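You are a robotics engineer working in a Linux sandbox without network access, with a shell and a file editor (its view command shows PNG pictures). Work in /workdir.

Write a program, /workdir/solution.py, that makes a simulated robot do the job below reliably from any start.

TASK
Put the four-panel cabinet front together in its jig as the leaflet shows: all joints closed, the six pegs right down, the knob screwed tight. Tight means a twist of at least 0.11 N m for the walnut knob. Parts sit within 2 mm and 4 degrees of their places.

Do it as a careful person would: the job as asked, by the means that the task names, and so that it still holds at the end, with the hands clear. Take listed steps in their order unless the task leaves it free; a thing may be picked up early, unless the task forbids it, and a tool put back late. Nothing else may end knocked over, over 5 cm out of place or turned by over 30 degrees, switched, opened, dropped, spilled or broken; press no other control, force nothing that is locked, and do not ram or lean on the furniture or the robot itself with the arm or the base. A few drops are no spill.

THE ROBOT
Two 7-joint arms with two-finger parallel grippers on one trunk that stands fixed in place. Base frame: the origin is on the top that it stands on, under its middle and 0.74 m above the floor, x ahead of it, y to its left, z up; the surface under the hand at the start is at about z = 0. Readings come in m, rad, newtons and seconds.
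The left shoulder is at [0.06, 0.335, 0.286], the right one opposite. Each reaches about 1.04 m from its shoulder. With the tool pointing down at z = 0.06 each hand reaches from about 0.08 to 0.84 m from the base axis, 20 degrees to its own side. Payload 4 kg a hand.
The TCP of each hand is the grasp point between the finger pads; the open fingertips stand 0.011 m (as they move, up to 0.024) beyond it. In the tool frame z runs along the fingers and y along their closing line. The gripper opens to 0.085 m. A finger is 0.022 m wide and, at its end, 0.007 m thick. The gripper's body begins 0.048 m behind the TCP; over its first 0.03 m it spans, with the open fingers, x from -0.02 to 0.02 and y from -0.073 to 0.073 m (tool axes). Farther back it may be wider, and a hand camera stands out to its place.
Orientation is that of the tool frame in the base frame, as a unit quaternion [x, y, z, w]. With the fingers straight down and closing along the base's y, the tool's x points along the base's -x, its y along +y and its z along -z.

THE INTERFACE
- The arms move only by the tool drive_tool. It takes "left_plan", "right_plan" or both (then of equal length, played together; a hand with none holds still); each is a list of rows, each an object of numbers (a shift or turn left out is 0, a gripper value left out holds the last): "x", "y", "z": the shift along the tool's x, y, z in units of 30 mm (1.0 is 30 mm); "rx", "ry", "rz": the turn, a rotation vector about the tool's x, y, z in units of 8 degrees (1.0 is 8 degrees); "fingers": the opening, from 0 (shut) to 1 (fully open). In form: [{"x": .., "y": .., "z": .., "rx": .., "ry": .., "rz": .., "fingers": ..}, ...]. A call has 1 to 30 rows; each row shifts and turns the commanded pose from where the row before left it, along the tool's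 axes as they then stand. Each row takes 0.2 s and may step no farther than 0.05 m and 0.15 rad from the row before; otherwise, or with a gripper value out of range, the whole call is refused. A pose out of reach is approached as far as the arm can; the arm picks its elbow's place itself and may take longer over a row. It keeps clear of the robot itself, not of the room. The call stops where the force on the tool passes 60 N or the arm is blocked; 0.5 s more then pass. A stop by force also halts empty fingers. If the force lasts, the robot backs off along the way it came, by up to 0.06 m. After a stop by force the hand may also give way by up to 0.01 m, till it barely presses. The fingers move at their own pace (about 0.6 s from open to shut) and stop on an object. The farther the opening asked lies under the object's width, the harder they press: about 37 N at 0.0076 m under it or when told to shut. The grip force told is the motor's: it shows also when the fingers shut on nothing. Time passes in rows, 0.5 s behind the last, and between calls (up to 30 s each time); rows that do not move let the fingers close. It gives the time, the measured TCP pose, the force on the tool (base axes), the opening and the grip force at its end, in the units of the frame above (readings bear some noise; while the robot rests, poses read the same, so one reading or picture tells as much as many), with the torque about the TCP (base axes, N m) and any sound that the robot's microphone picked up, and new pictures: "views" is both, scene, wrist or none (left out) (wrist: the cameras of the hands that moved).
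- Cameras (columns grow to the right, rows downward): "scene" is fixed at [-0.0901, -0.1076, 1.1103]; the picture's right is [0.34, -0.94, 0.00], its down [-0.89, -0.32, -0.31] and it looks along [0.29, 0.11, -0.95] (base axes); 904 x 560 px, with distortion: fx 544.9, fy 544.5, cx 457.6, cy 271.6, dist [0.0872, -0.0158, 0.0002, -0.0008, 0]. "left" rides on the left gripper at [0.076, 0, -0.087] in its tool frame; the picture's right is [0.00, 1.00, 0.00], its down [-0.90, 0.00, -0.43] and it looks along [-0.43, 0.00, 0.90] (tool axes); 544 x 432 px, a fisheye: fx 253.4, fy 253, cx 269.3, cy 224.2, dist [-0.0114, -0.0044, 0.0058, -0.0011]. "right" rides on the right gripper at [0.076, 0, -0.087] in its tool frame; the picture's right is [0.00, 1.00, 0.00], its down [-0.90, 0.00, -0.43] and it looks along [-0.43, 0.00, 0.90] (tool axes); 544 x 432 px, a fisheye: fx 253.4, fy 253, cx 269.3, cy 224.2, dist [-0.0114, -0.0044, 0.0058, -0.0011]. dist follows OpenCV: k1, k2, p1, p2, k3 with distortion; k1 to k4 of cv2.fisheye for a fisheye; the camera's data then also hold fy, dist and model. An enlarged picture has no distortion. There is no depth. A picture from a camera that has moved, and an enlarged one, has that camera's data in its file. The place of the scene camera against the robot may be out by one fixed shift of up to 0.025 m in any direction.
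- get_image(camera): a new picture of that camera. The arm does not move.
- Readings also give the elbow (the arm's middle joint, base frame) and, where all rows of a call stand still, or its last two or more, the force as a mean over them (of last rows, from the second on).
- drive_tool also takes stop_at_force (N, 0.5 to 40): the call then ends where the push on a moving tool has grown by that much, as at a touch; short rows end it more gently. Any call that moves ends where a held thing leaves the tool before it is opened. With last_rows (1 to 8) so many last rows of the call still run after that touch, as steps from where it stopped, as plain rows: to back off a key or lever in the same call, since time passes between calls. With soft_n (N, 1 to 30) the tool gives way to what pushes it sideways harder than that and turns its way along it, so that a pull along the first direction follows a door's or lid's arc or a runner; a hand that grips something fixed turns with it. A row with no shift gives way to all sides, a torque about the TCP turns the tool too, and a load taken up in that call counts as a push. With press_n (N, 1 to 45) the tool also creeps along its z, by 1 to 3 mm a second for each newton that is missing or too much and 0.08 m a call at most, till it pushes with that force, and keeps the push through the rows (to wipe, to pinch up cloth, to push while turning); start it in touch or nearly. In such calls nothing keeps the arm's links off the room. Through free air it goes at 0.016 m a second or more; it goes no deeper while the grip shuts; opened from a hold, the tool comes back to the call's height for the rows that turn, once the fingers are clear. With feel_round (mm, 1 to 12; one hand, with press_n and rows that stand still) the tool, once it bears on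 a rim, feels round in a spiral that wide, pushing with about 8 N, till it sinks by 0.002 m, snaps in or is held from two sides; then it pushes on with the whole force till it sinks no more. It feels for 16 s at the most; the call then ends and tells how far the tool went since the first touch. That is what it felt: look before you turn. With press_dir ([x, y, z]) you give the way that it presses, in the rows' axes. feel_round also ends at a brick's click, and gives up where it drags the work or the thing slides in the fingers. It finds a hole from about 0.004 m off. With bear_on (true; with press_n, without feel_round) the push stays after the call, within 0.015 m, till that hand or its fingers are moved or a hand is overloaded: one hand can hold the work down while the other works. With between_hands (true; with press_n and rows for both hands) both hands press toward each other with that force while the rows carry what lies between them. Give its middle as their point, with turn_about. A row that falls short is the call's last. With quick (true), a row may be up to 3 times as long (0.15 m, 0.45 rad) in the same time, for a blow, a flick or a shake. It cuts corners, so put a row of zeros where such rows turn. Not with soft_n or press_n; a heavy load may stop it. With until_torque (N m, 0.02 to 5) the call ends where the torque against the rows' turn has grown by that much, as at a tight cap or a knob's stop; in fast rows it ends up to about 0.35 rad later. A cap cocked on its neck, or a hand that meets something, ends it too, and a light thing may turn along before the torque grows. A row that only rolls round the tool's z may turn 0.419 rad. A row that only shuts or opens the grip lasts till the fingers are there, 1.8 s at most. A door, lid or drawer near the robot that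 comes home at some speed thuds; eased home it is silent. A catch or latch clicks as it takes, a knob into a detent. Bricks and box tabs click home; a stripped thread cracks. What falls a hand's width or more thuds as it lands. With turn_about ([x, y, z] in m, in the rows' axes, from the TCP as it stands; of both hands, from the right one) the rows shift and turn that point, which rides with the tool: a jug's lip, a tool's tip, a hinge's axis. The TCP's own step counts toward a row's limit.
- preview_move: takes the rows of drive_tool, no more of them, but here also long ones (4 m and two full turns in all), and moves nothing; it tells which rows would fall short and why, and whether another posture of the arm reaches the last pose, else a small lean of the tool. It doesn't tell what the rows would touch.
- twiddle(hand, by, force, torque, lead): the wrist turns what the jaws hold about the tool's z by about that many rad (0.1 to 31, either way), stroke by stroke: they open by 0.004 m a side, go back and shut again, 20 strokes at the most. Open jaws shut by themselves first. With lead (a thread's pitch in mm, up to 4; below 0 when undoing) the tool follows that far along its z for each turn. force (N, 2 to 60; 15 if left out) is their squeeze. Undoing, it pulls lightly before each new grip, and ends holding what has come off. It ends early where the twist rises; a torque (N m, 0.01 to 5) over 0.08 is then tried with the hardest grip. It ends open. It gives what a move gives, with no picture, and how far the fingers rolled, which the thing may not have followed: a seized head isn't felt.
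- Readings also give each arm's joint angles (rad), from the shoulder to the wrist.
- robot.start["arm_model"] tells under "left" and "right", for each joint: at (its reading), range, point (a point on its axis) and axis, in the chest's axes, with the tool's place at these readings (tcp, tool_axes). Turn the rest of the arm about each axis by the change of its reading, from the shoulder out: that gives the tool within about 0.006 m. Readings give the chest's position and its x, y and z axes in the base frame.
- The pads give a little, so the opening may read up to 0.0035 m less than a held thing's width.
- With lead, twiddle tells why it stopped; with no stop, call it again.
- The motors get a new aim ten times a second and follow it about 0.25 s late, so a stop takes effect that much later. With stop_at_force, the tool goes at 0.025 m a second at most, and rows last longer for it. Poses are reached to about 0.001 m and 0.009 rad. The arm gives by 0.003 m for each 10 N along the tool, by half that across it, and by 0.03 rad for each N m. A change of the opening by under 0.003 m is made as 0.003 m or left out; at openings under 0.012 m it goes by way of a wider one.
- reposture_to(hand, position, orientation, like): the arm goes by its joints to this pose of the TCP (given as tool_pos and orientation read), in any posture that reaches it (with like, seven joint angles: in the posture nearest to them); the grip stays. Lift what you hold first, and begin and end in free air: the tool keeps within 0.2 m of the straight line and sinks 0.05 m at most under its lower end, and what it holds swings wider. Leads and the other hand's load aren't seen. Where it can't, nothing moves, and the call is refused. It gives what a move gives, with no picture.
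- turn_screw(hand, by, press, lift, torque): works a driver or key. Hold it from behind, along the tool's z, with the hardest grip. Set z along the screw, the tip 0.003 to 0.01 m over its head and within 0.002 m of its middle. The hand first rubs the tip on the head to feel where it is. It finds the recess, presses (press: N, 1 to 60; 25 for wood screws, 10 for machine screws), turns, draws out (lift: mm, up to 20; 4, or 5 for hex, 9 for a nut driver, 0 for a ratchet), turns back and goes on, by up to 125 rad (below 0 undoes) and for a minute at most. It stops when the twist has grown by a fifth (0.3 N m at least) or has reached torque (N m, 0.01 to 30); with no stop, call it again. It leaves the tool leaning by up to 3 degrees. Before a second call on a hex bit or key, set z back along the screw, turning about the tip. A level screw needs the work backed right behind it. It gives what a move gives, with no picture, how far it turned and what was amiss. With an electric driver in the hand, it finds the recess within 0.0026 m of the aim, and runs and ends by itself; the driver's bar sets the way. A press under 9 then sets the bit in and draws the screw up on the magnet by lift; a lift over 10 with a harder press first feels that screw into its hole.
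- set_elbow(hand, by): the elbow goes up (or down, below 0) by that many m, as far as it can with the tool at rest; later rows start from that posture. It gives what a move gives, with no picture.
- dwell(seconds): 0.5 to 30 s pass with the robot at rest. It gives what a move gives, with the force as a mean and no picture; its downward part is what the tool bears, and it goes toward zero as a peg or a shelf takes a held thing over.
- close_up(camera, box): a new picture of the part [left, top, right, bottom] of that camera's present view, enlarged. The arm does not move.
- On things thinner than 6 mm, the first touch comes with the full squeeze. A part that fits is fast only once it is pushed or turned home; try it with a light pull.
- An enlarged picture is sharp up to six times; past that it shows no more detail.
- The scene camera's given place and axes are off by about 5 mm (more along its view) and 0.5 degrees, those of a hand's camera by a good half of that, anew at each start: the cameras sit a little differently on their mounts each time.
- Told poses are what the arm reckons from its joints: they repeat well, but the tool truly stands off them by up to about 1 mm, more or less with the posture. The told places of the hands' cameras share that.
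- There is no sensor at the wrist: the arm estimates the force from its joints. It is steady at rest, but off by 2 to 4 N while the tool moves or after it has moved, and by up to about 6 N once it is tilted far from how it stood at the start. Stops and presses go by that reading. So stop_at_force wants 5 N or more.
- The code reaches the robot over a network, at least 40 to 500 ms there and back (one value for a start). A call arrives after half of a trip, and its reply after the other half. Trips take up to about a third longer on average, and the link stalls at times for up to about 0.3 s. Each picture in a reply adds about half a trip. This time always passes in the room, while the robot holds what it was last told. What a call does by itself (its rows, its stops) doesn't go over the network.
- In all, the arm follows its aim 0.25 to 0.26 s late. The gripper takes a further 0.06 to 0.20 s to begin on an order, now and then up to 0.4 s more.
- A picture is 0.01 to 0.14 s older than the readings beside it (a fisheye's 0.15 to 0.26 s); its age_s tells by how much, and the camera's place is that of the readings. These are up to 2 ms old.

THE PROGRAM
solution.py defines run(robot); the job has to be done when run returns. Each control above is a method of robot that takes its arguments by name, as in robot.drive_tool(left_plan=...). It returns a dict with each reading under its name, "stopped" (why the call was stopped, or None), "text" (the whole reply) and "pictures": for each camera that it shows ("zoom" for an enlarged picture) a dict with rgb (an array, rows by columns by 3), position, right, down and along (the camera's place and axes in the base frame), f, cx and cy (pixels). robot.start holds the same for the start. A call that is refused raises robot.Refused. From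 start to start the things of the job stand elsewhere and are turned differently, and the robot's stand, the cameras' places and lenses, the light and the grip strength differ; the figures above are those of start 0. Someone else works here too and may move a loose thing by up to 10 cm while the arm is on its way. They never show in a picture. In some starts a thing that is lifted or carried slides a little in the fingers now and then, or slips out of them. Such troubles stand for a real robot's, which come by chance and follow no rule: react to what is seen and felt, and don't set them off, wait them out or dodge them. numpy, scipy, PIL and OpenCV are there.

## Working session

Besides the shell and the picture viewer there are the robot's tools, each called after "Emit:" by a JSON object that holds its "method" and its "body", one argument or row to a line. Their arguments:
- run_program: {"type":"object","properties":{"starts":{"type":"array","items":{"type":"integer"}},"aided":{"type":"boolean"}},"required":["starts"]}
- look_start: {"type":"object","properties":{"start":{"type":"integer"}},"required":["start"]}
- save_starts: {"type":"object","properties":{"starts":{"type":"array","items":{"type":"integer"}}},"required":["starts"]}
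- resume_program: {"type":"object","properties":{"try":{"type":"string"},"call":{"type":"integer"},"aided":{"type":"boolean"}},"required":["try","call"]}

Start 0 reads:
clock: 0.0
left_tool_pos: [0.4243, 0.1776, 0.2641]
left_orientation: [0.0, 1.0, 0.0, 0.0]
left_force: [0.0, 0.0, 0.0]
left_ft_torque: [0.0, 0.0, 0.0]
left_width: 0.0853
left_grasp_force: 0.1
left_joint angles: [-0.084, 0.314, -0.63, 1.695, 0.197, 1.197, 2.546]
left_elbow: [0.1849, 0.3468, 0.6869]
right_tool_pos: [0.4343, -0.1507, 0.3203]
right_orientation: [0.0, 1.0, 0.001, -0.002]
right_force: [0.0, 0.0, 0.0]
right_ft_torque: [0.0, 0.0, 0.0]
right_width: 0.0853
right_grasp_force: 0.0
right_joint angles: [-0.044, 0.33, -0.679, 1.496, 0.204, 1.391, 2.496]
right_elbow: [0.1919, -0.3431, 0.685]
chest position: [-0.0, 0.0002, 0.2858]
chest axes: [[1.0, 0.0, 0.0], [0.0, 1.0, 0.0], [0.0, 0.0, 1.0]]
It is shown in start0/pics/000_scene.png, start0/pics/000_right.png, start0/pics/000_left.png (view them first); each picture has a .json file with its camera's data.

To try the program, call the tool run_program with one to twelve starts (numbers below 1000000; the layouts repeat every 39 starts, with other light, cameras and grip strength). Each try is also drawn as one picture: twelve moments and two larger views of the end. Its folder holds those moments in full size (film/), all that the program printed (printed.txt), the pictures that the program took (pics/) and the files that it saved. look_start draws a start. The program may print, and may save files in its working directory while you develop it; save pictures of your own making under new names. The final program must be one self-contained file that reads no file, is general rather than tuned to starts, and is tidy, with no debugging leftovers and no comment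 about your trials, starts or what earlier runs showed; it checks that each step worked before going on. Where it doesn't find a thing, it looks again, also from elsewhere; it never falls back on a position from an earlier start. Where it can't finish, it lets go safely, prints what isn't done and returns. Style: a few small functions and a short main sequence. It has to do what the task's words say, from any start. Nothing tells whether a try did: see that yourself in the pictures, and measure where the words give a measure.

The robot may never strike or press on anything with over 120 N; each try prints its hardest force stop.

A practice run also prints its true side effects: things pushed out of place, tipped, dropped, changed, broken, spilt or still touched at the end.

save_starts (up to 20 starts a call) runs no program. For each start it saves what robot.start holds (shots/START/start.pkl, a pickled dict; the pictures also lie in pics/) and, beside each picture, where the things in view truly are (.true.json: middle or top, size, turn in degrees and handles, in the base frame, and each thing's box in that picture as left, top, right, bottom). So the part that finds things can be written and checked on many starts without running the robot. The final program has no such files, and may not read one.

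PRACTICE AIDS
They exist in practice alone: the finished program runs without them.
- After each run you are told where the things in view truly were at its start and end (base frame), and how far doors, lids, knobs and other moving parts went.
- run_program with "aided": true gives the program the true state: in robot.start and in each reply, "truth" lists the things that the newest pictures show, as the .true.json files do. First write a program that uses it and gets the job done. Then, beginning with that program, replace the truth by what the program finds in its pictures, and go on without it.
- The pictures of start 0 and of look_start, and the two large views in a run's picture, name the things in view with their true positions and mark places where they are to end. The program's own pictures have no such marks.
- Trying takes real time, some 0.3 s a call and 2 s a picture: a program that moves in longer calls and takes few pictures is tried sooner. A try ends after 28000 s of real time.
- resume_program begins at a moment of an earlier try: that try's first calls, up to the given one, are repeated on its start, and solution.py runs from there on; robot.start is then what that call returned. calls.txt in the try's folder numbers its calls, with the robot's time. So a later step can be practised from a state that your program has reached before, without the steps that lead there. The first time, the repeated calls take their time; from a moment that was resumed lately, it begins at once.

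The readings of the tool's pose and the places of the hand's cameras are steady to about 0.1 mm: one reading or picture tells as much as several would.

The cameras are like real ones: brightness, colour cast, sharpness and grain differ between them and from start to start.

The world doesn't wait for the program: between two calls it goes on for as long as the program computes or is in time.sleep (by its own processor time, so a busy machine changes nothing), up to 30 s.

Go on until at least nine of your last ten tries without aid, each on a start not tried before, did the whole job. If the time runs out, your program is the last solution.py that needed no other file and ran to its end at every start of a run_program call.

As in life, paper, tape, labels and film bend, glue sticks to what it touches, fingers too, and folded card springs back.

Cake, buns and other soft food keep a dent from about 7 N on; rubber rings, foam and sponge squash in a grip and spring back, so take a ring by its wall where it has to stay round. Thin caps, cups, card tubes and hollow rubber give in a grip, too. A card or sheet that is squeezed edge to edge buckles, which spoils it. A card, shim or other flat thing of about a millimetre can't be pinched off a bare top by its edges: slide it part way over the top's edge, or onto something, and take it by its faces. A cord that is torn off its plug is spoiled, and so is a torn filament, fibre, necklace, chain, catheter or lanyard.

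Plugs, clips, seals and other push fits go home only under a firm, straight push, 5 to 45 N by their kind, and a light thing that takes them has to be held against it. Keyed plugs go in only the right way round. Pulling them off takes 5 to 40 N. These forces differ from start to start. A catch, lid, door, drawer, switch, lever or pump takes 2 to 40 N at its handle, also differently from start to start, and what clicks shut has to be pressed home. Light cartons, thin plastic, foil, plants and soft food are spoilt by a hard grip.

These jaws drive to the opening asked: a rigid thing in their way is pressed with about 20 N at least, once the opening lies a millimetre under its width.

```bash
cd /workdir; ls -laR . | head -50; cat start0/pics/*.json; nproc; python3 -c "import cv2, scipy, numpy; print(cv2.__version__, scipy.__version__, numpy.__version__)"
```

```text
.:
total 16
drwxr-xr-x  4 agent agent 4096 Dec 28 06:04 .
drwxr-xr-x 22 root  root  4096 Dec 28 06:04 ..
drwxr-xr-x  2 agent agent 4096 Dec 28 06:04 pics
drwxr-xr-x  3 agent agent 4096 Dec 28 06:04 start0

./pics:
total 8
drwxr-xr-x 2 agent agent 4096 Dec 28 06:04 .
drwxr-xr-x 4 agent agent 4096 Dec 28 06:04 ..

./start0:
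total 12
drwxr-xr-x 3 agent agent 4096 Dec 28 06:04 .
drwxr-xr-x 4 agent agent 4096 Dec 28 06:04 ..
drwxr-xr-x 2 agent agent 4096 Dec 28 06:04 pics

./start0/pics:
total 1536
drwxr-xr-x 2 agent agent   4096 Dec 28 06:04 .
drwxr-xr-x 3 agent agent   4096 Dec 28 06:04 ..
-rw-r--r-- 1 agent agent    274 Jan  1  1970 000_left.json
-rw-r--r-- 1 agent agent 384871 Jan  1  1970 000_left.png
-rw-r--r-- 1 agent agent    275 Jan  1  1970 000_right.json
-rw-r--r-- 1 agent agent 367988 Jan  1  1970 000_right.png
-rw-r--r-- 1 agent agent    278 Jan  1  1970 000_scene.json
-rw-r--r-- 1 agent agent 794644 Jan  1  1970 000_scene.png
{"position": [0.3498, 0.1777, 0.3517], "right": [-0.0006, 1.0, -0.0013], "down": [0.9027, 0.001, 0.4303], "along": [0.4303, -0.0008, -0.9027], "f": 253.4, "cx": 269.3, "cy": 224.2, "fy": 253.0, "dist": [-0.0114, -0.0044, 0.0058, -0.0011], "model": "fisheye", "age_s": 0.236}{"position": [0.3589, -0.1508, 0.4076], "right": [0.0007, 1.0, 0.0003], "down": [0.9039, -0.0008, 0.4277], "along": [0.4277, -0.0001, -0.9039], "f": 253.4, "cx": 269.3, "cy": 224.2, "fy": 253.0, "dist": [-0.0114, -0.0044, 0.0058, -0.0011], "model": "fisheye", "age_s": 0.186}{"position": [-0.0901, -0.1076, 1.1103], "right": [0.3414, -0.9399, 0.0], "down": [-0.894, -0.3247, -0.3089], "along": [0.2903, 0.1054, -0.9511], "f": 544.9, "cx": 457.6, "cy": 271.6, "fy": 544.5, "dist": [0.0872, -0.0158, 0.0002, -0.0008, 0], "model": "radial", "age_s": 0.114}2
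4.12.0 1.16.1 2.3.5
```

View /workdir/start0/pics/000_scene.png

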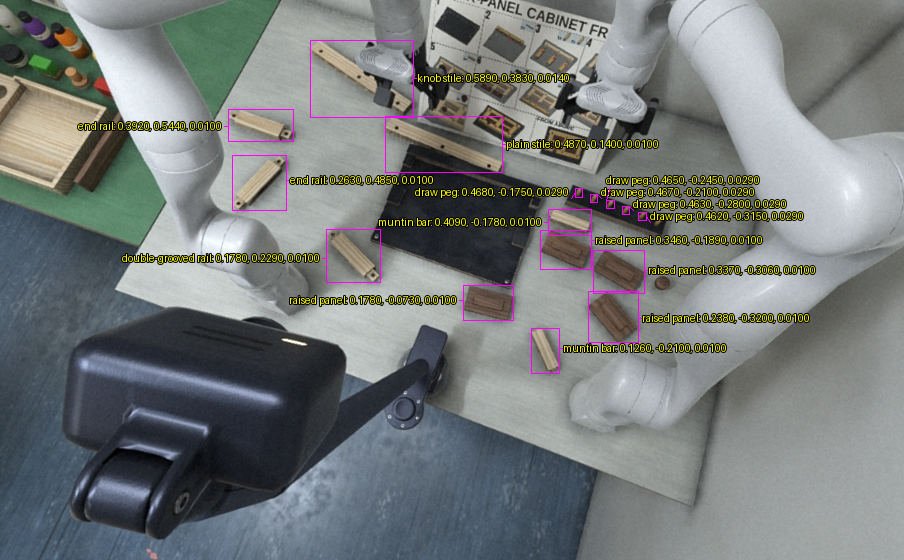

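View /workdir/start0/pics/000_right.png

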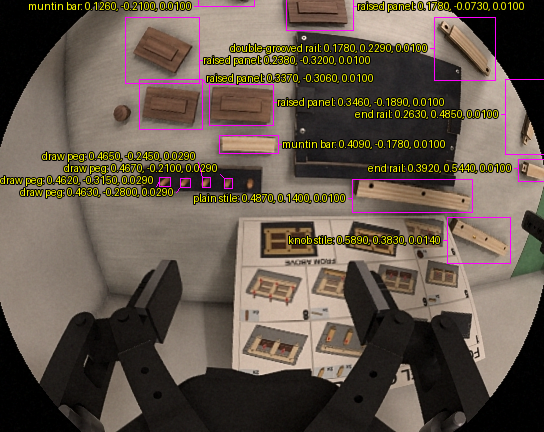

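View /workdir/start0/pics/000_left.png

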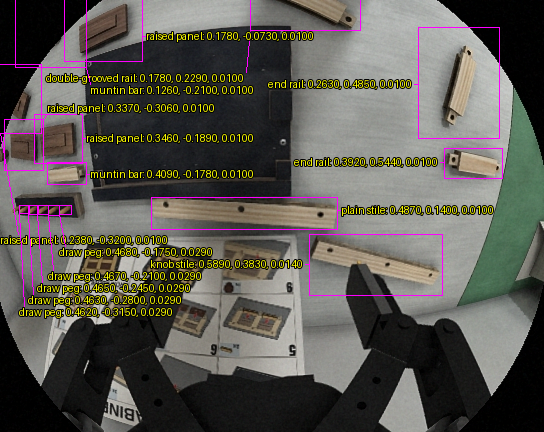

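Emit:
{"method": "save_starts", "body": {
  "starts": [0,1,2,3,4,5,6,7,8,9,10,11,12,13,14,15,16,17,18,19]
}}

```text
shots/0: start.pkl, pics/000_scene.true.json, pics/000_right.true.json, pics/000_left.true.json
shots/1: start.pkl, pics/000_scene.true.json, pics/000_right.true.json, pics/000_left.true.json
shots/2: start.pkl, pics/000_scene.true.json, pics/000_right.true.json, pics/000_left.true.json
shots/3: start.pkl, pics/000_scene.true.json, pics/000_right.true.json, pics/000_left.true.json
shots/4: start.pkl, pics/000_scene.true.json, pics/000_right.true.json, pics/000_left.true.json
shots/5: start.pkl, pics/000_scene.true.json, pics/000_right.true.json, pics/000_left.true.json
shots/6: start.pkl, pics/000_scene.true.json, pics/000_right.true.json, pics/000_left.true.json
shots/7: start.pkl, pics/000_scene.true.json, pics/000_right.true.json, pics/000_left.true.json
shots/8: start.pkl, pics/000_scene.true.json, pics/000_right.true.json, pics/000_left.true.json
shots/9: start.pkl, pics/000_scene.true.json, pics/000_right.true.json, pics/000_left.true.json
shots/10: start.pkl, pics/000_scene.true.json, pics/000_right.true.json, pics/000_left.true.json
shots/11: start.pkl, pics/000_scene.true.json, pics/000_right.true.json, pics/000_left.true.json
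shots/12: start.pkl, pics/000_scene.true.json, pics/000_right.true.json, pics/000_left.true.json
shots/13: start.pkl, pics/000_scene.true.json, pics/000_right.true.json, pics/000_left.true.json
shots/14: start.pkl, pics/000_scene.true.json, pics/000_right.true.json, pics/000_left.true.json
shots/15: start.pkl, pics/000_scene.true.json, pics/000_right.true.json, pics/000_left.true.json
shots/16: start.pkl, pics/000_scene.true.json, pics/000_right.true.json, pics/000_left.true.json
shots/17: start.pkl, pics/000_scene.true.json, pics/000_right.true.json, pics/000_left.true.json
shots/18: start.pkl, pics/000_scene.true.json, pics/000_right.true.json, pics/000_left.true.json
shots/19: start.pkl, pics/000_scene.true.json, pics/000_right.true.json, pics/000_left.true.json
```

```bash
cd /workdir; ls -R shots | head -30; cat shots/0/pics/*scene.true.json; python3 -c "
import pickle
d=pickle.load(open('shots/0/start.pkl','rb'))
for k,v in d.items():
    if k!='pictures': print(k, repr(v)[:3000])
for k,v in d['pictures'].items(): print(k, {a:(b if a!='rgb' else b.shape) for a,b in v.items()})
"
```

```text
shots:
0
1
10
11
12
13
14
15
16
17
18
19
2
3
4
5
6
7
8
9

shots/0:
pics
start.pkl

shots/0/pics:
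000_left.json
000_left.png
000_left.true.json
{"time_s": 0.0, "things": [{"name": "plain stile", "centre": [0.487, 0.14, 0.01], "size": [0.276, 0.032, 0.02], "yaw": -94.0, "tilt": 0, "foot_top_z": [0.0, 0.02], "box": [385, 116, 502, 172]}, {"name": "knob stile", "centre": [0.589, 0.383, 0.014], "size": [0.276, 0.032, 0.028], "yaw": -107.0, "tilt": 0, "foot_top_z": [0.0, 0.028], "box": [310, 40, 413, 117]}, {"name": "end rail", "centre": [0.263, 0.485, 0.01], "size": [0.032, 0.146, 0.02], "yaw": -107.0, "tilt": 0, "foot_top_z": [0.0, 0.02], "box": [232, 155, 286, 210]}, {"name": "double-grooved rail", "centre": [0.178, 0.229, 0.01], "size": [0.032, 0.146, 0.02], "yaw": 155.0, "tilt": 0, "foot_top_z": [0.0, 0.02], "box": [326, 229, 380, 282]}, {"name": "end rail", "centre": [0.392, 0.544, 0.01], "size": [0.032, 0.146, 0.02], "yaw": 0.0, "tilt": 0, "foot_top_z": [0.0, 0.02], "box": [228, 109, 293, 141]}, {"name": "muntin bar", "centre": [0.409, -0.178, 0.01], "size": [0.093, 0.022, 0.02], "yaw": -93.0, "tilt": 0, "foot_top_z": [0.0, 0.02], "box": [548, 209, 591, 235]}, {"name": "raised panel", "centre": [0.346, -0.189, 0.01], "size": [0.093, 0.053, 0.019], "yaw": -95.0, "tilt": 0, "foot_top_z": [0.0, 0.019], "box": [540, 230, 591, 269]}, {"name": "raised panel", "centre": [0.178, -0.073, 0.01], "size": [0.093, 0.053, 0.019], "yaw": -84.0, "tilt": 0, "foot_top_z": [0.0, 0.019], "box": [463, 285, 513, 320]}, {"name": "muntin bar", "centre": [0.126, -0.21, 0.01], "size": [0.093, 0.022, 0.02], "yaw": -138.0, "tilt": 0, "foot_top_z": [0.0, 0.02], "box": [531, 328, 559, 373]}, {"name": "raised panel", "centre": [0.337, -0.306, 0.01], "size": [0.093, 0.053, 0.019], "yaw": -103.0, "tilt": 0, "foot_top_z": [0.0, 0.019], "box": [593, 250, 644, 293]}, {"name": "raised panel", "centre":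 [0.238, -0.32, 0.01], "size": [0.093, 0.053, 0.019], "yaw": -123.0, "tilt": 0, "foot_top_z": [0.0, 0.019], "box": [588, 291, 638, 342]}, {"name": "draw peg", "centre": [0.468, -0.175, 0.029], "size": [0.008, 0.008, 0.042], "yaw": -93.0, "tilt": 0, "foot_top_z": [0.008, 0.05], "box": [575, 188, 582, 197]}, {"name": "draw peg", "centre": [0.467, -0.21, 0.029], "size": [0.008, 0.008, 0.042], "yaw": -93.0, "tilt": 0, "foot_top_z": [0.008, 0.05], "box": [590, 194, 597, 202]}, {"name": "draw peg", "centre": [0.465, -0.245, 0.029], "size": [0.008, 0.008, 0.042], "yaw": -93.0, "tilt": 0, "foot_top_z": [0.008, 0.05], "box": [606, 200, 614, 208]}, {"name": "draw peg", "centre": [0.463, -0.28, 0.029], "size": [0.008, 0.008, 0.042], "yaw": -93.0, "tilt": 0, "foot_top_z": [0.008, 0.05], "box": [622, 206, 629, 214]}, {"name": "draw peg", "centre": [0.462, -0.315, 0.029], "size": [0.008, 0.008, 0.042], "yaw": -93.0, "tilt": 0, "foot_top_z": [0.008, 0.05], "box": [638, 212, 646, 220]}]}stopped None
text 'clock: 0.0\nleft_tool_pos: [0.4243, 0.1776, 0.2641]\nleft_orientation: [0.0, 1.0, 0.0, 0.0]\nleft_force: [0.0, 0.0, 0.0]\nleft_ft_torque: [0.0, 0.0, 0.0]\nleft_width: 0.0853\nleft_grasp_force: 0.1\nleft_joint angles: [-0.084, 0.314, -0.63, 1.695, 0.197, 1.197, 2.546]\nleft_elbow: [0.1849, 0.3468, 0.6869]\nright_tool_pos: [0.4343, -0.1507, 0.3203]\nright_orientation: [0.0, 1.0, 0.001, -0.002]\nright_force: [0.0, 0.0, 0.0]\nright_ft_torque: [0.0, 0.0, 0.0]\nright_width: 0.0853\nright_grasp_force: 0.0\nright_joint angles: [-0.044, 0.33, -0.679, 1.496, 0.204, 1.391, 2.496]\nright_elbow: [0.1919, -0.3431, 0.685]\nchest position: [-0.0, 0.0002, 0.2858]\nchest axes: [[1.0, 0.0, 0.0], [0.0, 1.0, 0.0], [0.0, 0.0, 1.0]]'
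clock 0.0
left_tool_pos [0.4243, 0.1776, 0.2641]
left_orientation [0.0, 1.0, 0.0, 0.0]
left_force [0.0, 0.0, 0.0]
left_ft_torque [0.0, 0.0, 0.0]
left_width 0.0853
left_grasp_force 0.1
left_joint angles [-0.084, 0.314, -0.63, 1.695, 0.197, 1.197, 2.546]
left_elbow [0.1849, 0.3468, 0.6869]
right_tool_pos [0.4343, -0.1507, 0.3203]
right_orientation [0.0, 1.0, 0.001, -0.002]
right_force [0.0, 0.0, 0.0]
right_ft_torque [0.0, 0.0, 0.0]
right_width 0.0853
right_grasp_force 0.0
right_joint angles [-0.044, 0.33, -0.679, 1.496, 0.204, 1.391, 2.496]
right_elbow [0.1919, -0.3431, 0.685]
chest position [-0.0, 0.0002, 0.2858]
chest axes [[1.0, 0.0, 0.0], [0.0, 1.0, 0.0], [0.0, 0.0, 1.0]]
arm_model {'left': {'at': [-0.08412, 0.31364, -0.62989, 1.69437, 0.1967, 1.19764, 2.54609], 'range': [[-3.05433, 3.05433], [-2.19911, 2.19911], [-3.05433, 3.05433], [0.03491, 2.53073], [-3.05433, 3.05433], [-2.04204, 2.04204], [-3.05433, 3.05433]], 'point': [[0.06, 0.33, -0.1283], [0.0595, 0.3354, 0.0], [0.1237, 0.3472, 0.2001], [0.1853, 0.3472, 0.4014], [0.3429, 0.233, 0.3266], [0.4245, 0.1776, 0.2879], [0.4244, 0.1775, 0.1205]], 'axis': [[0.0, 0.0, -1.0], [-0.084, 0.9965, 0.0], [0.3075, 0.0259, 0.9512], [0.4904, 0.8523, -0.1817], [0.7713, -0.5216, -0.3647], [0.5602, 0.8283, 0.0002], [0.0, 0.0003, -1.0]], 'slides': [False, False, False, False, False, False, False], 'tcp': [0.4244, 0.1776, -0.0216], 'tool_axes': [[-1.0, -0.0009, 0.0], [-0.0009, 1.0, 0.0003], [0.0, 0.0003, -1.0]]}, 'right': {'at': [-0.04433, 0.32917, -0.67858, 1.49592, 0.20455, 1.39085, 2.49634], 'range': [[-3.05433, 3.05433], [-2.19911, 2.19911], [-3.05433, 3.05433], [0.03491, 2.53073], [-3.05433, 3.05433], [-2.04204, 2.04204], [-3.05433, 3.05433]], 'point': [[0.06, -0.33, -0.1283], [0.0598, -0.3354, 0.0], [0.1274, -0.3448, 0.1991], [0.1918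, -0.3426, 0.3995], [0.352, -0.2142, 0.3632], [0.4352, -0.1514, 0.3442], [0.4346, -0.1509, 0.1767]], 'axis': [[0.0, 0.0, 1.0], [0.0443, 0.999, 0.0], [-0.323, 0.0143, -0.9463], [-0.5589, 0.804, 0.2029], [-0.7858, -0.5917, 0.1801], [-0.6011, 0.7992, 0.0032], [0.0028, -0.0019, 1.0]], 'slides': [False, False, False, False, False, False, False], 'tcp': [0.4342, -0.1506, 0.0347], 'tool_axes': [[-1.0, 0.0004, 0.0028], [0.0004, 1.0, 0.0019], [-0.0028, 0.0019, -1.0]]}}
scene {'position': array([-0.0901, -0.1076,  1.1103]), 'right': array([ 0.3414, -0.9399,  0.    ]), 'down': array([-0.894 , -0.3247, -0.3089]), 'along': array([ 0.2903,  0.1054, -0.9511]), 'f': 544.9, 'cx': 457.6, 'cy': 271.6, 'fy': 544.5, 'dist': array([ 0.0872, -0.0158,  0.0002, -0.0008,  0.    ]), 'model': 'radial', 'age_s': 0.114, 'rgb': (560, 904, 3)}
right {'position': array([ 0.3589, -0.1508,  0.4076]), 'right': array([7.e-04, 1.e+00, 3.e-04]), 'down': array([ 9.039e-01, -8.000e-04,  4.277e-01]), 'along': array([ 4.277e-01, -1.000e-04, -9.039e-01]), 'f': 253.4, 'cx': 269.3, 'cy': 224.2, 'fy': 253.0, 'dist': array([-0.0114, -0.0044,  0.0058, -0.0011]), 'model': 'fisheye', 'age_s': 0.186, 'rgb': (432, 544, 3)}
left {'position': array([0.3498, 0.1777, 0.3517]), 'right': array([-6.0e-04,  1.0e+00, -1.3e-03]), 'down': array([0.9027, 0.001 , 0.4303]), 'along': array([ 4.303e-01, -8.000e-04, -9.027e-01]), 'f': 253.4, 'cx': 269.3, 'cy': 224.2, 'fy': 253.0, 'dist': array([-0.0114, -0.0044,  0.0058, -0.0011]), 'model': 'fisheye', 'age_s': 0.236, 'rgb': (432, 544, 3)}
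```

Emit:
{"method": "save_starts", "body": {
  "starts": [20,21,22,23,24,25,26,27,28,29,30,31,32,33,34,35,36,37,38]
}}

```text
shots/20: start.pkl, pics/000_scene.true.json, pics/000_right.true.json, pics/000_left.true.json
shots/21: start.pkl, pics/000_scene.true.json, pics/000_right.true.json, pics/000_left.true.json
shots/22: start.pkl, pics/000_scene.true.json, pics/000_right.true.json, pics/000_left.true.json
shots/23: start.pkl, pics/000_scene.true.json, pics/000_right.true.json, pics/000_left.true.json
shots/24: start.pkl, pics/000_scene.true.json, pics/000_right.true.json, pics/000_left.true.json
shots/25: start.pkl, pics/000_scene.true.json, pics/000_right.true.json, pics/000_left.true.json
shots/26: start.pkl, pics/000_scene.true.json, pics/000_right.true.json, pics/000_left.true.json
shots/27: start.pkl, pics/000_scene.true.json, pics/000_right.true.json, pics/000_left.true.json
shots/28: start.pkl, pics/000_scene.true.json, pics/000_right.true.json, pics/000_left.true.json
shots/29: start.pkl, pics/000_scene.true.json, pics/000_right.true.json, pics/000_left.true.json
shots/30: start.pkl, pics/000_scene.true.json, pics/000_right.true.json, pics/000_left.true.json
shots/31: start.pkl, pics/000_scene.true.json, pics/000_right.true.json, pics/000_left.true.json
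shots/32: start.pkl, pics/000_scene.true.json, pics/000_right.true.json, pics/000_left.true.json
shots/33: start.pkl, pics/000_scene.true.json, pics/000_right.true.json, pics/000_left.true.json
shots/34: start.pkl, pics/000_scene.true.json, pics/000_right.true.json, pics/000_left.true.json
shots/35: start.pkl, pics/000_scene.true.json, pics/000_right.true.json, pics/000_left.true.json
shots/36: start.pkl, pics/000_scene.true.json, pics/000_right.true.json, pics/000_left.true.json
shots/37: start.pkl, pics/000_scene.true.json, pics/000_right.true.json, pics/000_left.true.json
shots/38: start.pkl, pics/000_scene.true.json, pics/000_right.true.json, pics/000_left.true.json
```

```bash
cd /workdir; cat > solution.py <<'EOF'
import numpy as np, cv2
from scipy.spatial.transform import Rotation as R

def rows_to(r, hand, pos, rot, n=None):
    p0=np.array(r[hand+'_tool_pos']); R0=R.from_quat(r[hand+'_orientation'])
    d=np.array(pos)-p0; rv=(R0.inv()*rot).as_rotvec()
    n=n or int(max(1,np.ceil(np.linalg.norm(d)/0.04),np.ceil(np.linalg.norm(rv)/0.14)))
    rows=[]
    for i in range(n):
        Ri=R0*R.from_rotvec(rv*i/n)
        s=Ri.inv().apply(d/n)/0.03; t=np.degrees(rv/n)/8
        rows.append(dict(x=s[0],y=s[1],z=s[2],rx=t[0],ry=t[1],rz=t[2]))
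    return rows
DOWN=R.from_quat([0,1,0,0])
def run(robot):
    r=robot.start
    print(r.get('truth'))
    r=robot.drive_tool(left_plan=rows_to(r,'left',[0.35,0.45,0.3],DOWN,10),right_plan=rows_to(r,'right',[0.35,-0.45,0.3],DOWN,10),views='both')
    print(r['text']); print(r.keys())
    for b in ([410,0,620,180],[420,0,520,70],[500,0,610,90],[415,60,520,140],[500,80,610,175],[360,120,580,300],[540,170,690,340]):
        z=robot.close_up(camera='scene',box=b)
        print(z['text'], z['pictures'].keys())
    r=robot.drive_tool(right_plan=rows_to(r,'right',[0.55,0.0,0.22],DOWN),views='wrist')
    for b in ([120,60,420,300],[140,60,280,180],[270,60,410,180],[140,160,280,280],[270,160,410,280]):
        z=robot.close_up(camera='right',box=b)
    r=robot.drive_tool(right_plan=rows_to(r,'right',[0.33,0.03,0.2],DOWN),views='wrist')
    z=robot.close_up(camera='right',box=[100,10,440,260])
    print(z['pictures']['zoom'].keys())
EOF
```

```text
(no output)
```

Emit:
{"method": "run_program", "body": {
  "starts": [0],
  "aided": true
}}

```text
start 0: the program ran to its end; ended at 14 s after 16 calls; force stops 0; side effects: none; picture: runs/003_start0/film.png
truly, at the start (base frame, m): plain stile middle [0.487, 0.14, 0.01], turned -94.0 degrees; knob stile middle [0.589, 0.383, 0.014], turned -107.0 degrees; end rail middle [0.263, 0.485, 0.01], turned -107.0 degrees; double-grooved rail middle [0.178, 0.229, 0.01], turned 155.0 degrees; end rail middle [0.392, 0.544, 0.01], turned 0.0 degrees; muntin bar middle [0.409, -0.178, 0.01], turned -93.0 degrees; raised panel middle [0.346, -0.189, 0.01], turned -95.0 degrees; raised panel middle [0.178, -0.073, 0.01], turned -84.0 degrees; muntin bar middle [0.126, -0.21, 0.01], turned -138.0 degrees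; raised panel middle [0.337, -0.306, 0.01], turned -103.0 degrees; raised panel middle [0.238, -0.32, 0.01], turned -123.0 degrees; draw peg middle [0.468, -0.175, 0.029], turned -93.0 degrees; draw peg middle [0.467, -0.21, 0.029], turned -93.0 degrees; draw peg middle [0.465, -0.245, 0.029], turned -93.0 degrees; draw peg middle [0.463, -0.28, 0.029], turned -93.0 degrees; draw peg middle [0.462, -0.315, 0.029], turned -93.0 degrees
truly, at the end (base frame, m): plain stile middle [0.487, 0.14, 0.01], turned -94.0 degrees; knob stile middle [0.589, 0.383, 0.014], turned -107.0 degrees; end rail middle [0.263, 0.485, 0.01], turned -107.0 degrees; double-grooved rail middle [0.178, 0.229, 0.01], turned 155.0 degrees; end rail middle [0.392, 0.544, 0.01], turned 0.0 degrees; muntin bar middle [0.409, -0.178, 0.01], turned -93.0 degrees; raised panel middle [0.346, -0.189, 0.01], turned -95.0 degrees; raised panel middle [0.178, -0.073, 0.01], turned -84.0 degrees; muntin bar middle [0.126, -0.21, 0.01], turned -138.0 degrees; raised panel middle [0.337, -0.306, 0.01], turned -103.0 degrees; raised panel middle [0.238, -0.32, 0.01], turned -123.0 degrees; draw peg middle [0.468, -0.175, 0.029], turned -93.0 degrees; draw peg middle [0.467, -0.21, 0.029], turned -93.0 degrees; draw peg middle [0.465, -0.245, 0.029], turned -93.0 degrees; draw peg middle [0.463, -0.28, 0.029], turned -93.0 degrees; draw peg middle [0.462, -0.315, 0.029], turned -93.0 degrees
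, 0.008, 0.042], 'yaw': -93.0, 'tilt': 0, 'foot_top_z': [0.008, 0.05]}, {'name': 'draw peg', 'centre': [0.467, -0.21, 0.029], 'size': [0.008, 0.008, 0.042], 'yaw': -93.0, 'tilt': 0, 'foot_top_z': [0.008, 0.05]}, {'name': 'draw peg', 'centre': [0.465, -0.245, 0.029], 'size': [0.008, 0.008, 0.042], 'yaw': -93.0, 'tilt': 0, 'foot_top_z': [0.008, 0.05]}, {'name': 'draw peg', 'centre': [0.463, -0.28, 0.029], 'size': [0.008, 0.008, 0.042], 'yaw': -93.0, 'tilt': 0, 'foot_top_z': [0.008, 0.05]}, {'name': 'draw peg', 'centre': [0.462, -0.315, 0.029], 'size': [0.008, 0.008, 0.042], 'yaw': -93.0, 'tilt': 0, 'foot_top_z': [0.008, 0.05]}]
clock: 3.6
left_tool_pos: [0.3499, 0.4498, 0.3003]
left_orientation: [0.0, 1.0, -0.002, 0.001]
left_force: [-1.2, -1.2, 0.8]
left_ft_torque: [0.3, -0.16, -0.04]
left_width: 0.0853
left_grasp_force: 0.0
left_joint angles: [-1.6, 0.384, -1.585, 1.82, 0.391, 1.342, 3.063]
left_elbow: [0.0441, 0.481, 0.678]
right_tool_pos: [0.3502, -0.4499, 0.3009]
right_orientation: [0.0, 1.0, 0.003, 0.001]
right_force: [0.4, -0.4, -1.4]
right_ft_torque: [0.05, 0.19, 0.05]
right_width: 0.0853
right_grasp_force: 0.0
right_joint angles: [-1.599, 0.387, -1.583, 1.819, 0.389, 1.344, 3.065]
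right_elbow: [0.0439, -0.4828, 0.678]
left joints allow a turn about the tool's z of: [0.873, -6.283]
right joints allow a turn about the tool's z of: [6.283, -0.873]
chest position: [-0.0, 0.0002, 0.2858]
chest axes: [[1.0, 0.0, 0.0], [0.0, 1.0, 0.0], [0.0, 0.0, 1.0]]
dict_keys(['stopped', 'text', 'clock', 'left_tool_pos', 'left_orientation', 'left_force', 'left_ft_torque', 'left_width', 'left_grasp_force', 'left_joint angles', 'left_elbow', 'right_tool_pos', 'right_orientation', 'right_force', 'right_ft_torque', 'right_width', 'right_grasp_force', 'right_joint angles', 'right_elbow', "left joints allow a turn about the tool's z of", "right joints allow a turn about the tool's z of", 'chest position', 'chest axes', 'truth', 'pictures'])
3.21 times; it has an f, cx and cy of its own dict_keys(['zoom'])
8.40 times; it has an f, cx and cy of its own dict_keys(['zoom'])
6.46 times; it has an f, cx and cy of its own dict_keys(['zoom'])
7.21 times; it has an f, cx and cy of its own dict_keys(['zoom'])
6.01 times; it has an f, cx and cy of its own dict_keys(['zoom'])
3.15 times; it has an f, cx and cy of its own dict_keys(['zoom'])
3.33 times; it has an f, cx and cy of its own dict_keys(['zoom'])
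dict_keys(['position', 'right', 'down', 'along', 'f', 'cx', 'cy', 'age_s', 'rgb'])
```

```bash
cd /workdir; ls -R runs/003_start0; cat runs/003_start0/calls.txt; cat runs/003_start0/pics/*zoom*.json | head -c 1500
```

```text
runs/003_start0:
calls.txt
film
film.png
pics
printed.txt
solution.py

runs/003_start0/film:
00_0s.png
01_0s.png
02_4s.png
03_4s.png
04_4s.png
05_4s.png
06_9s.png
07_9s.png
08_9s.png
09_9s.png
10_14s.png
11_14s.png

runs/003_start0/pics:
000_left.json
000_left.png
000_right.json
000_right.png
000_scene.json
000_scene.png
001_left.json
001_left.png
001_right.json
001_right.png
001_scene.json
001_scene.png
002_zoom.json
002_zoom.png
003_zoom.json
003_zoom.png
004_zoom.json
004_zoom.png
005_zoom.json
005_zoom.png
006_zoom.json
006_zoom.png
007_zoom.json
007_zoom.png
008_zoom.json
008_zoom.png
009_right.json
009_right.png
011_zoom.json
011_zoom.png
012_zoom.json
012_zoom.png
013_zoom.json
013_zoom.png
014_zoom.json
014_zoom.png
015_zoom.json
015_zoom.png
016_right.json
016_right.png
017_zoom.json
017_zoom.png
1 3.6 s drive_tool
2 4.5 s close_up
3 5.0 s close_up
4 5.5 s close_up
5 6.0 s close_up
6 6.5 s close_up
7 7.1 s close_up
8 7.7 s close_up
9 9.0 s drive_tool
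10 9.5 s close_up
11 10.1 s close_up
12 10.6 s close_up
13 11.2 s close_up
14 11.7 s close_up
15 13.0 s drive_tool
16 13.6 s close_up
{"position": [-0.0901, -0.1076, 1.1103], "right": [0.3414, -0.9399, 0.0], "down": [-0.894, -0.3247, -0.3089], "along": [0.2903, 0.1054, -0.9511], "f": 1751.7, "cx": 269.3, "cy": 856.2, "age_s": 0.076}{"position": [-0.0901, -0.1076, 1.1103], "right": [0.3414, -0.9399, 0.0], "down": [-0.894, -0.3247, -0.3089], "along": [0.2903, 0.1054, -0.9511], "f": 4574.9, "cx": 348.8, "cy": 2237.6, "age_s": 0.07}{"position": [-0.0901, -0.1076, 1.1103], "right": [0.3414, -0.9399, 0.0], "down": [-0.894, -0.3247, -0.3089], "along": [0.2903, 0.1054, -0.9511], "f": 3518.1, "cx": -167.5, "cy": 1720.2, "age_s": 0.064}{"position": [-0.0901, -0.1076, 1.1103], "right": [0.3414, -0.9399, 0.0], "down": [-0.894, -0.3247, -0.3089], "along": [0.2903, 0.1054, -0.9511], "f": 3926.1, "cx": 380.7, "cy": 1507.4, "age_s": 0.085}{"position": [-0.0901, -0.1076, 1.1103], "right": [0.3414, -0.9399, 0.0], "down": [-0.894, -0.3247, -0.3089], "along": [0.2903, 0.1054, -0.9511], "f": 3272.3, "cx": -127.8, "cy": 1139.5, "age_s": 0.09}{"position": [-0.0901, -0.1076, 1.1103], "right": [0.3414, -0.9399, 0.0], "down": [-0.894, -0.3247, -0.3089], "along": [0.2903, 0.1054, -0.9511], "f": 1715.4, "cx": 413.1, "cy": 474.5, "age_s": 0.094}{"position": [-0.0901, -0.1076, 1.1103], "right": [0.3414, -0.9399, 0.0], "down": [-0.894, -0.3247, -0.3089], "along": [0.2903, 0.1054, -0.9511], "f": 1813.8, "cx": -66.1, "cy": 336.9, "age_s": 0.071}{"position": [0.2805, -0.435, 0.387], "right": [0.0085, 0.9999, -0.016], "down": [0.9021, -0.000
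```

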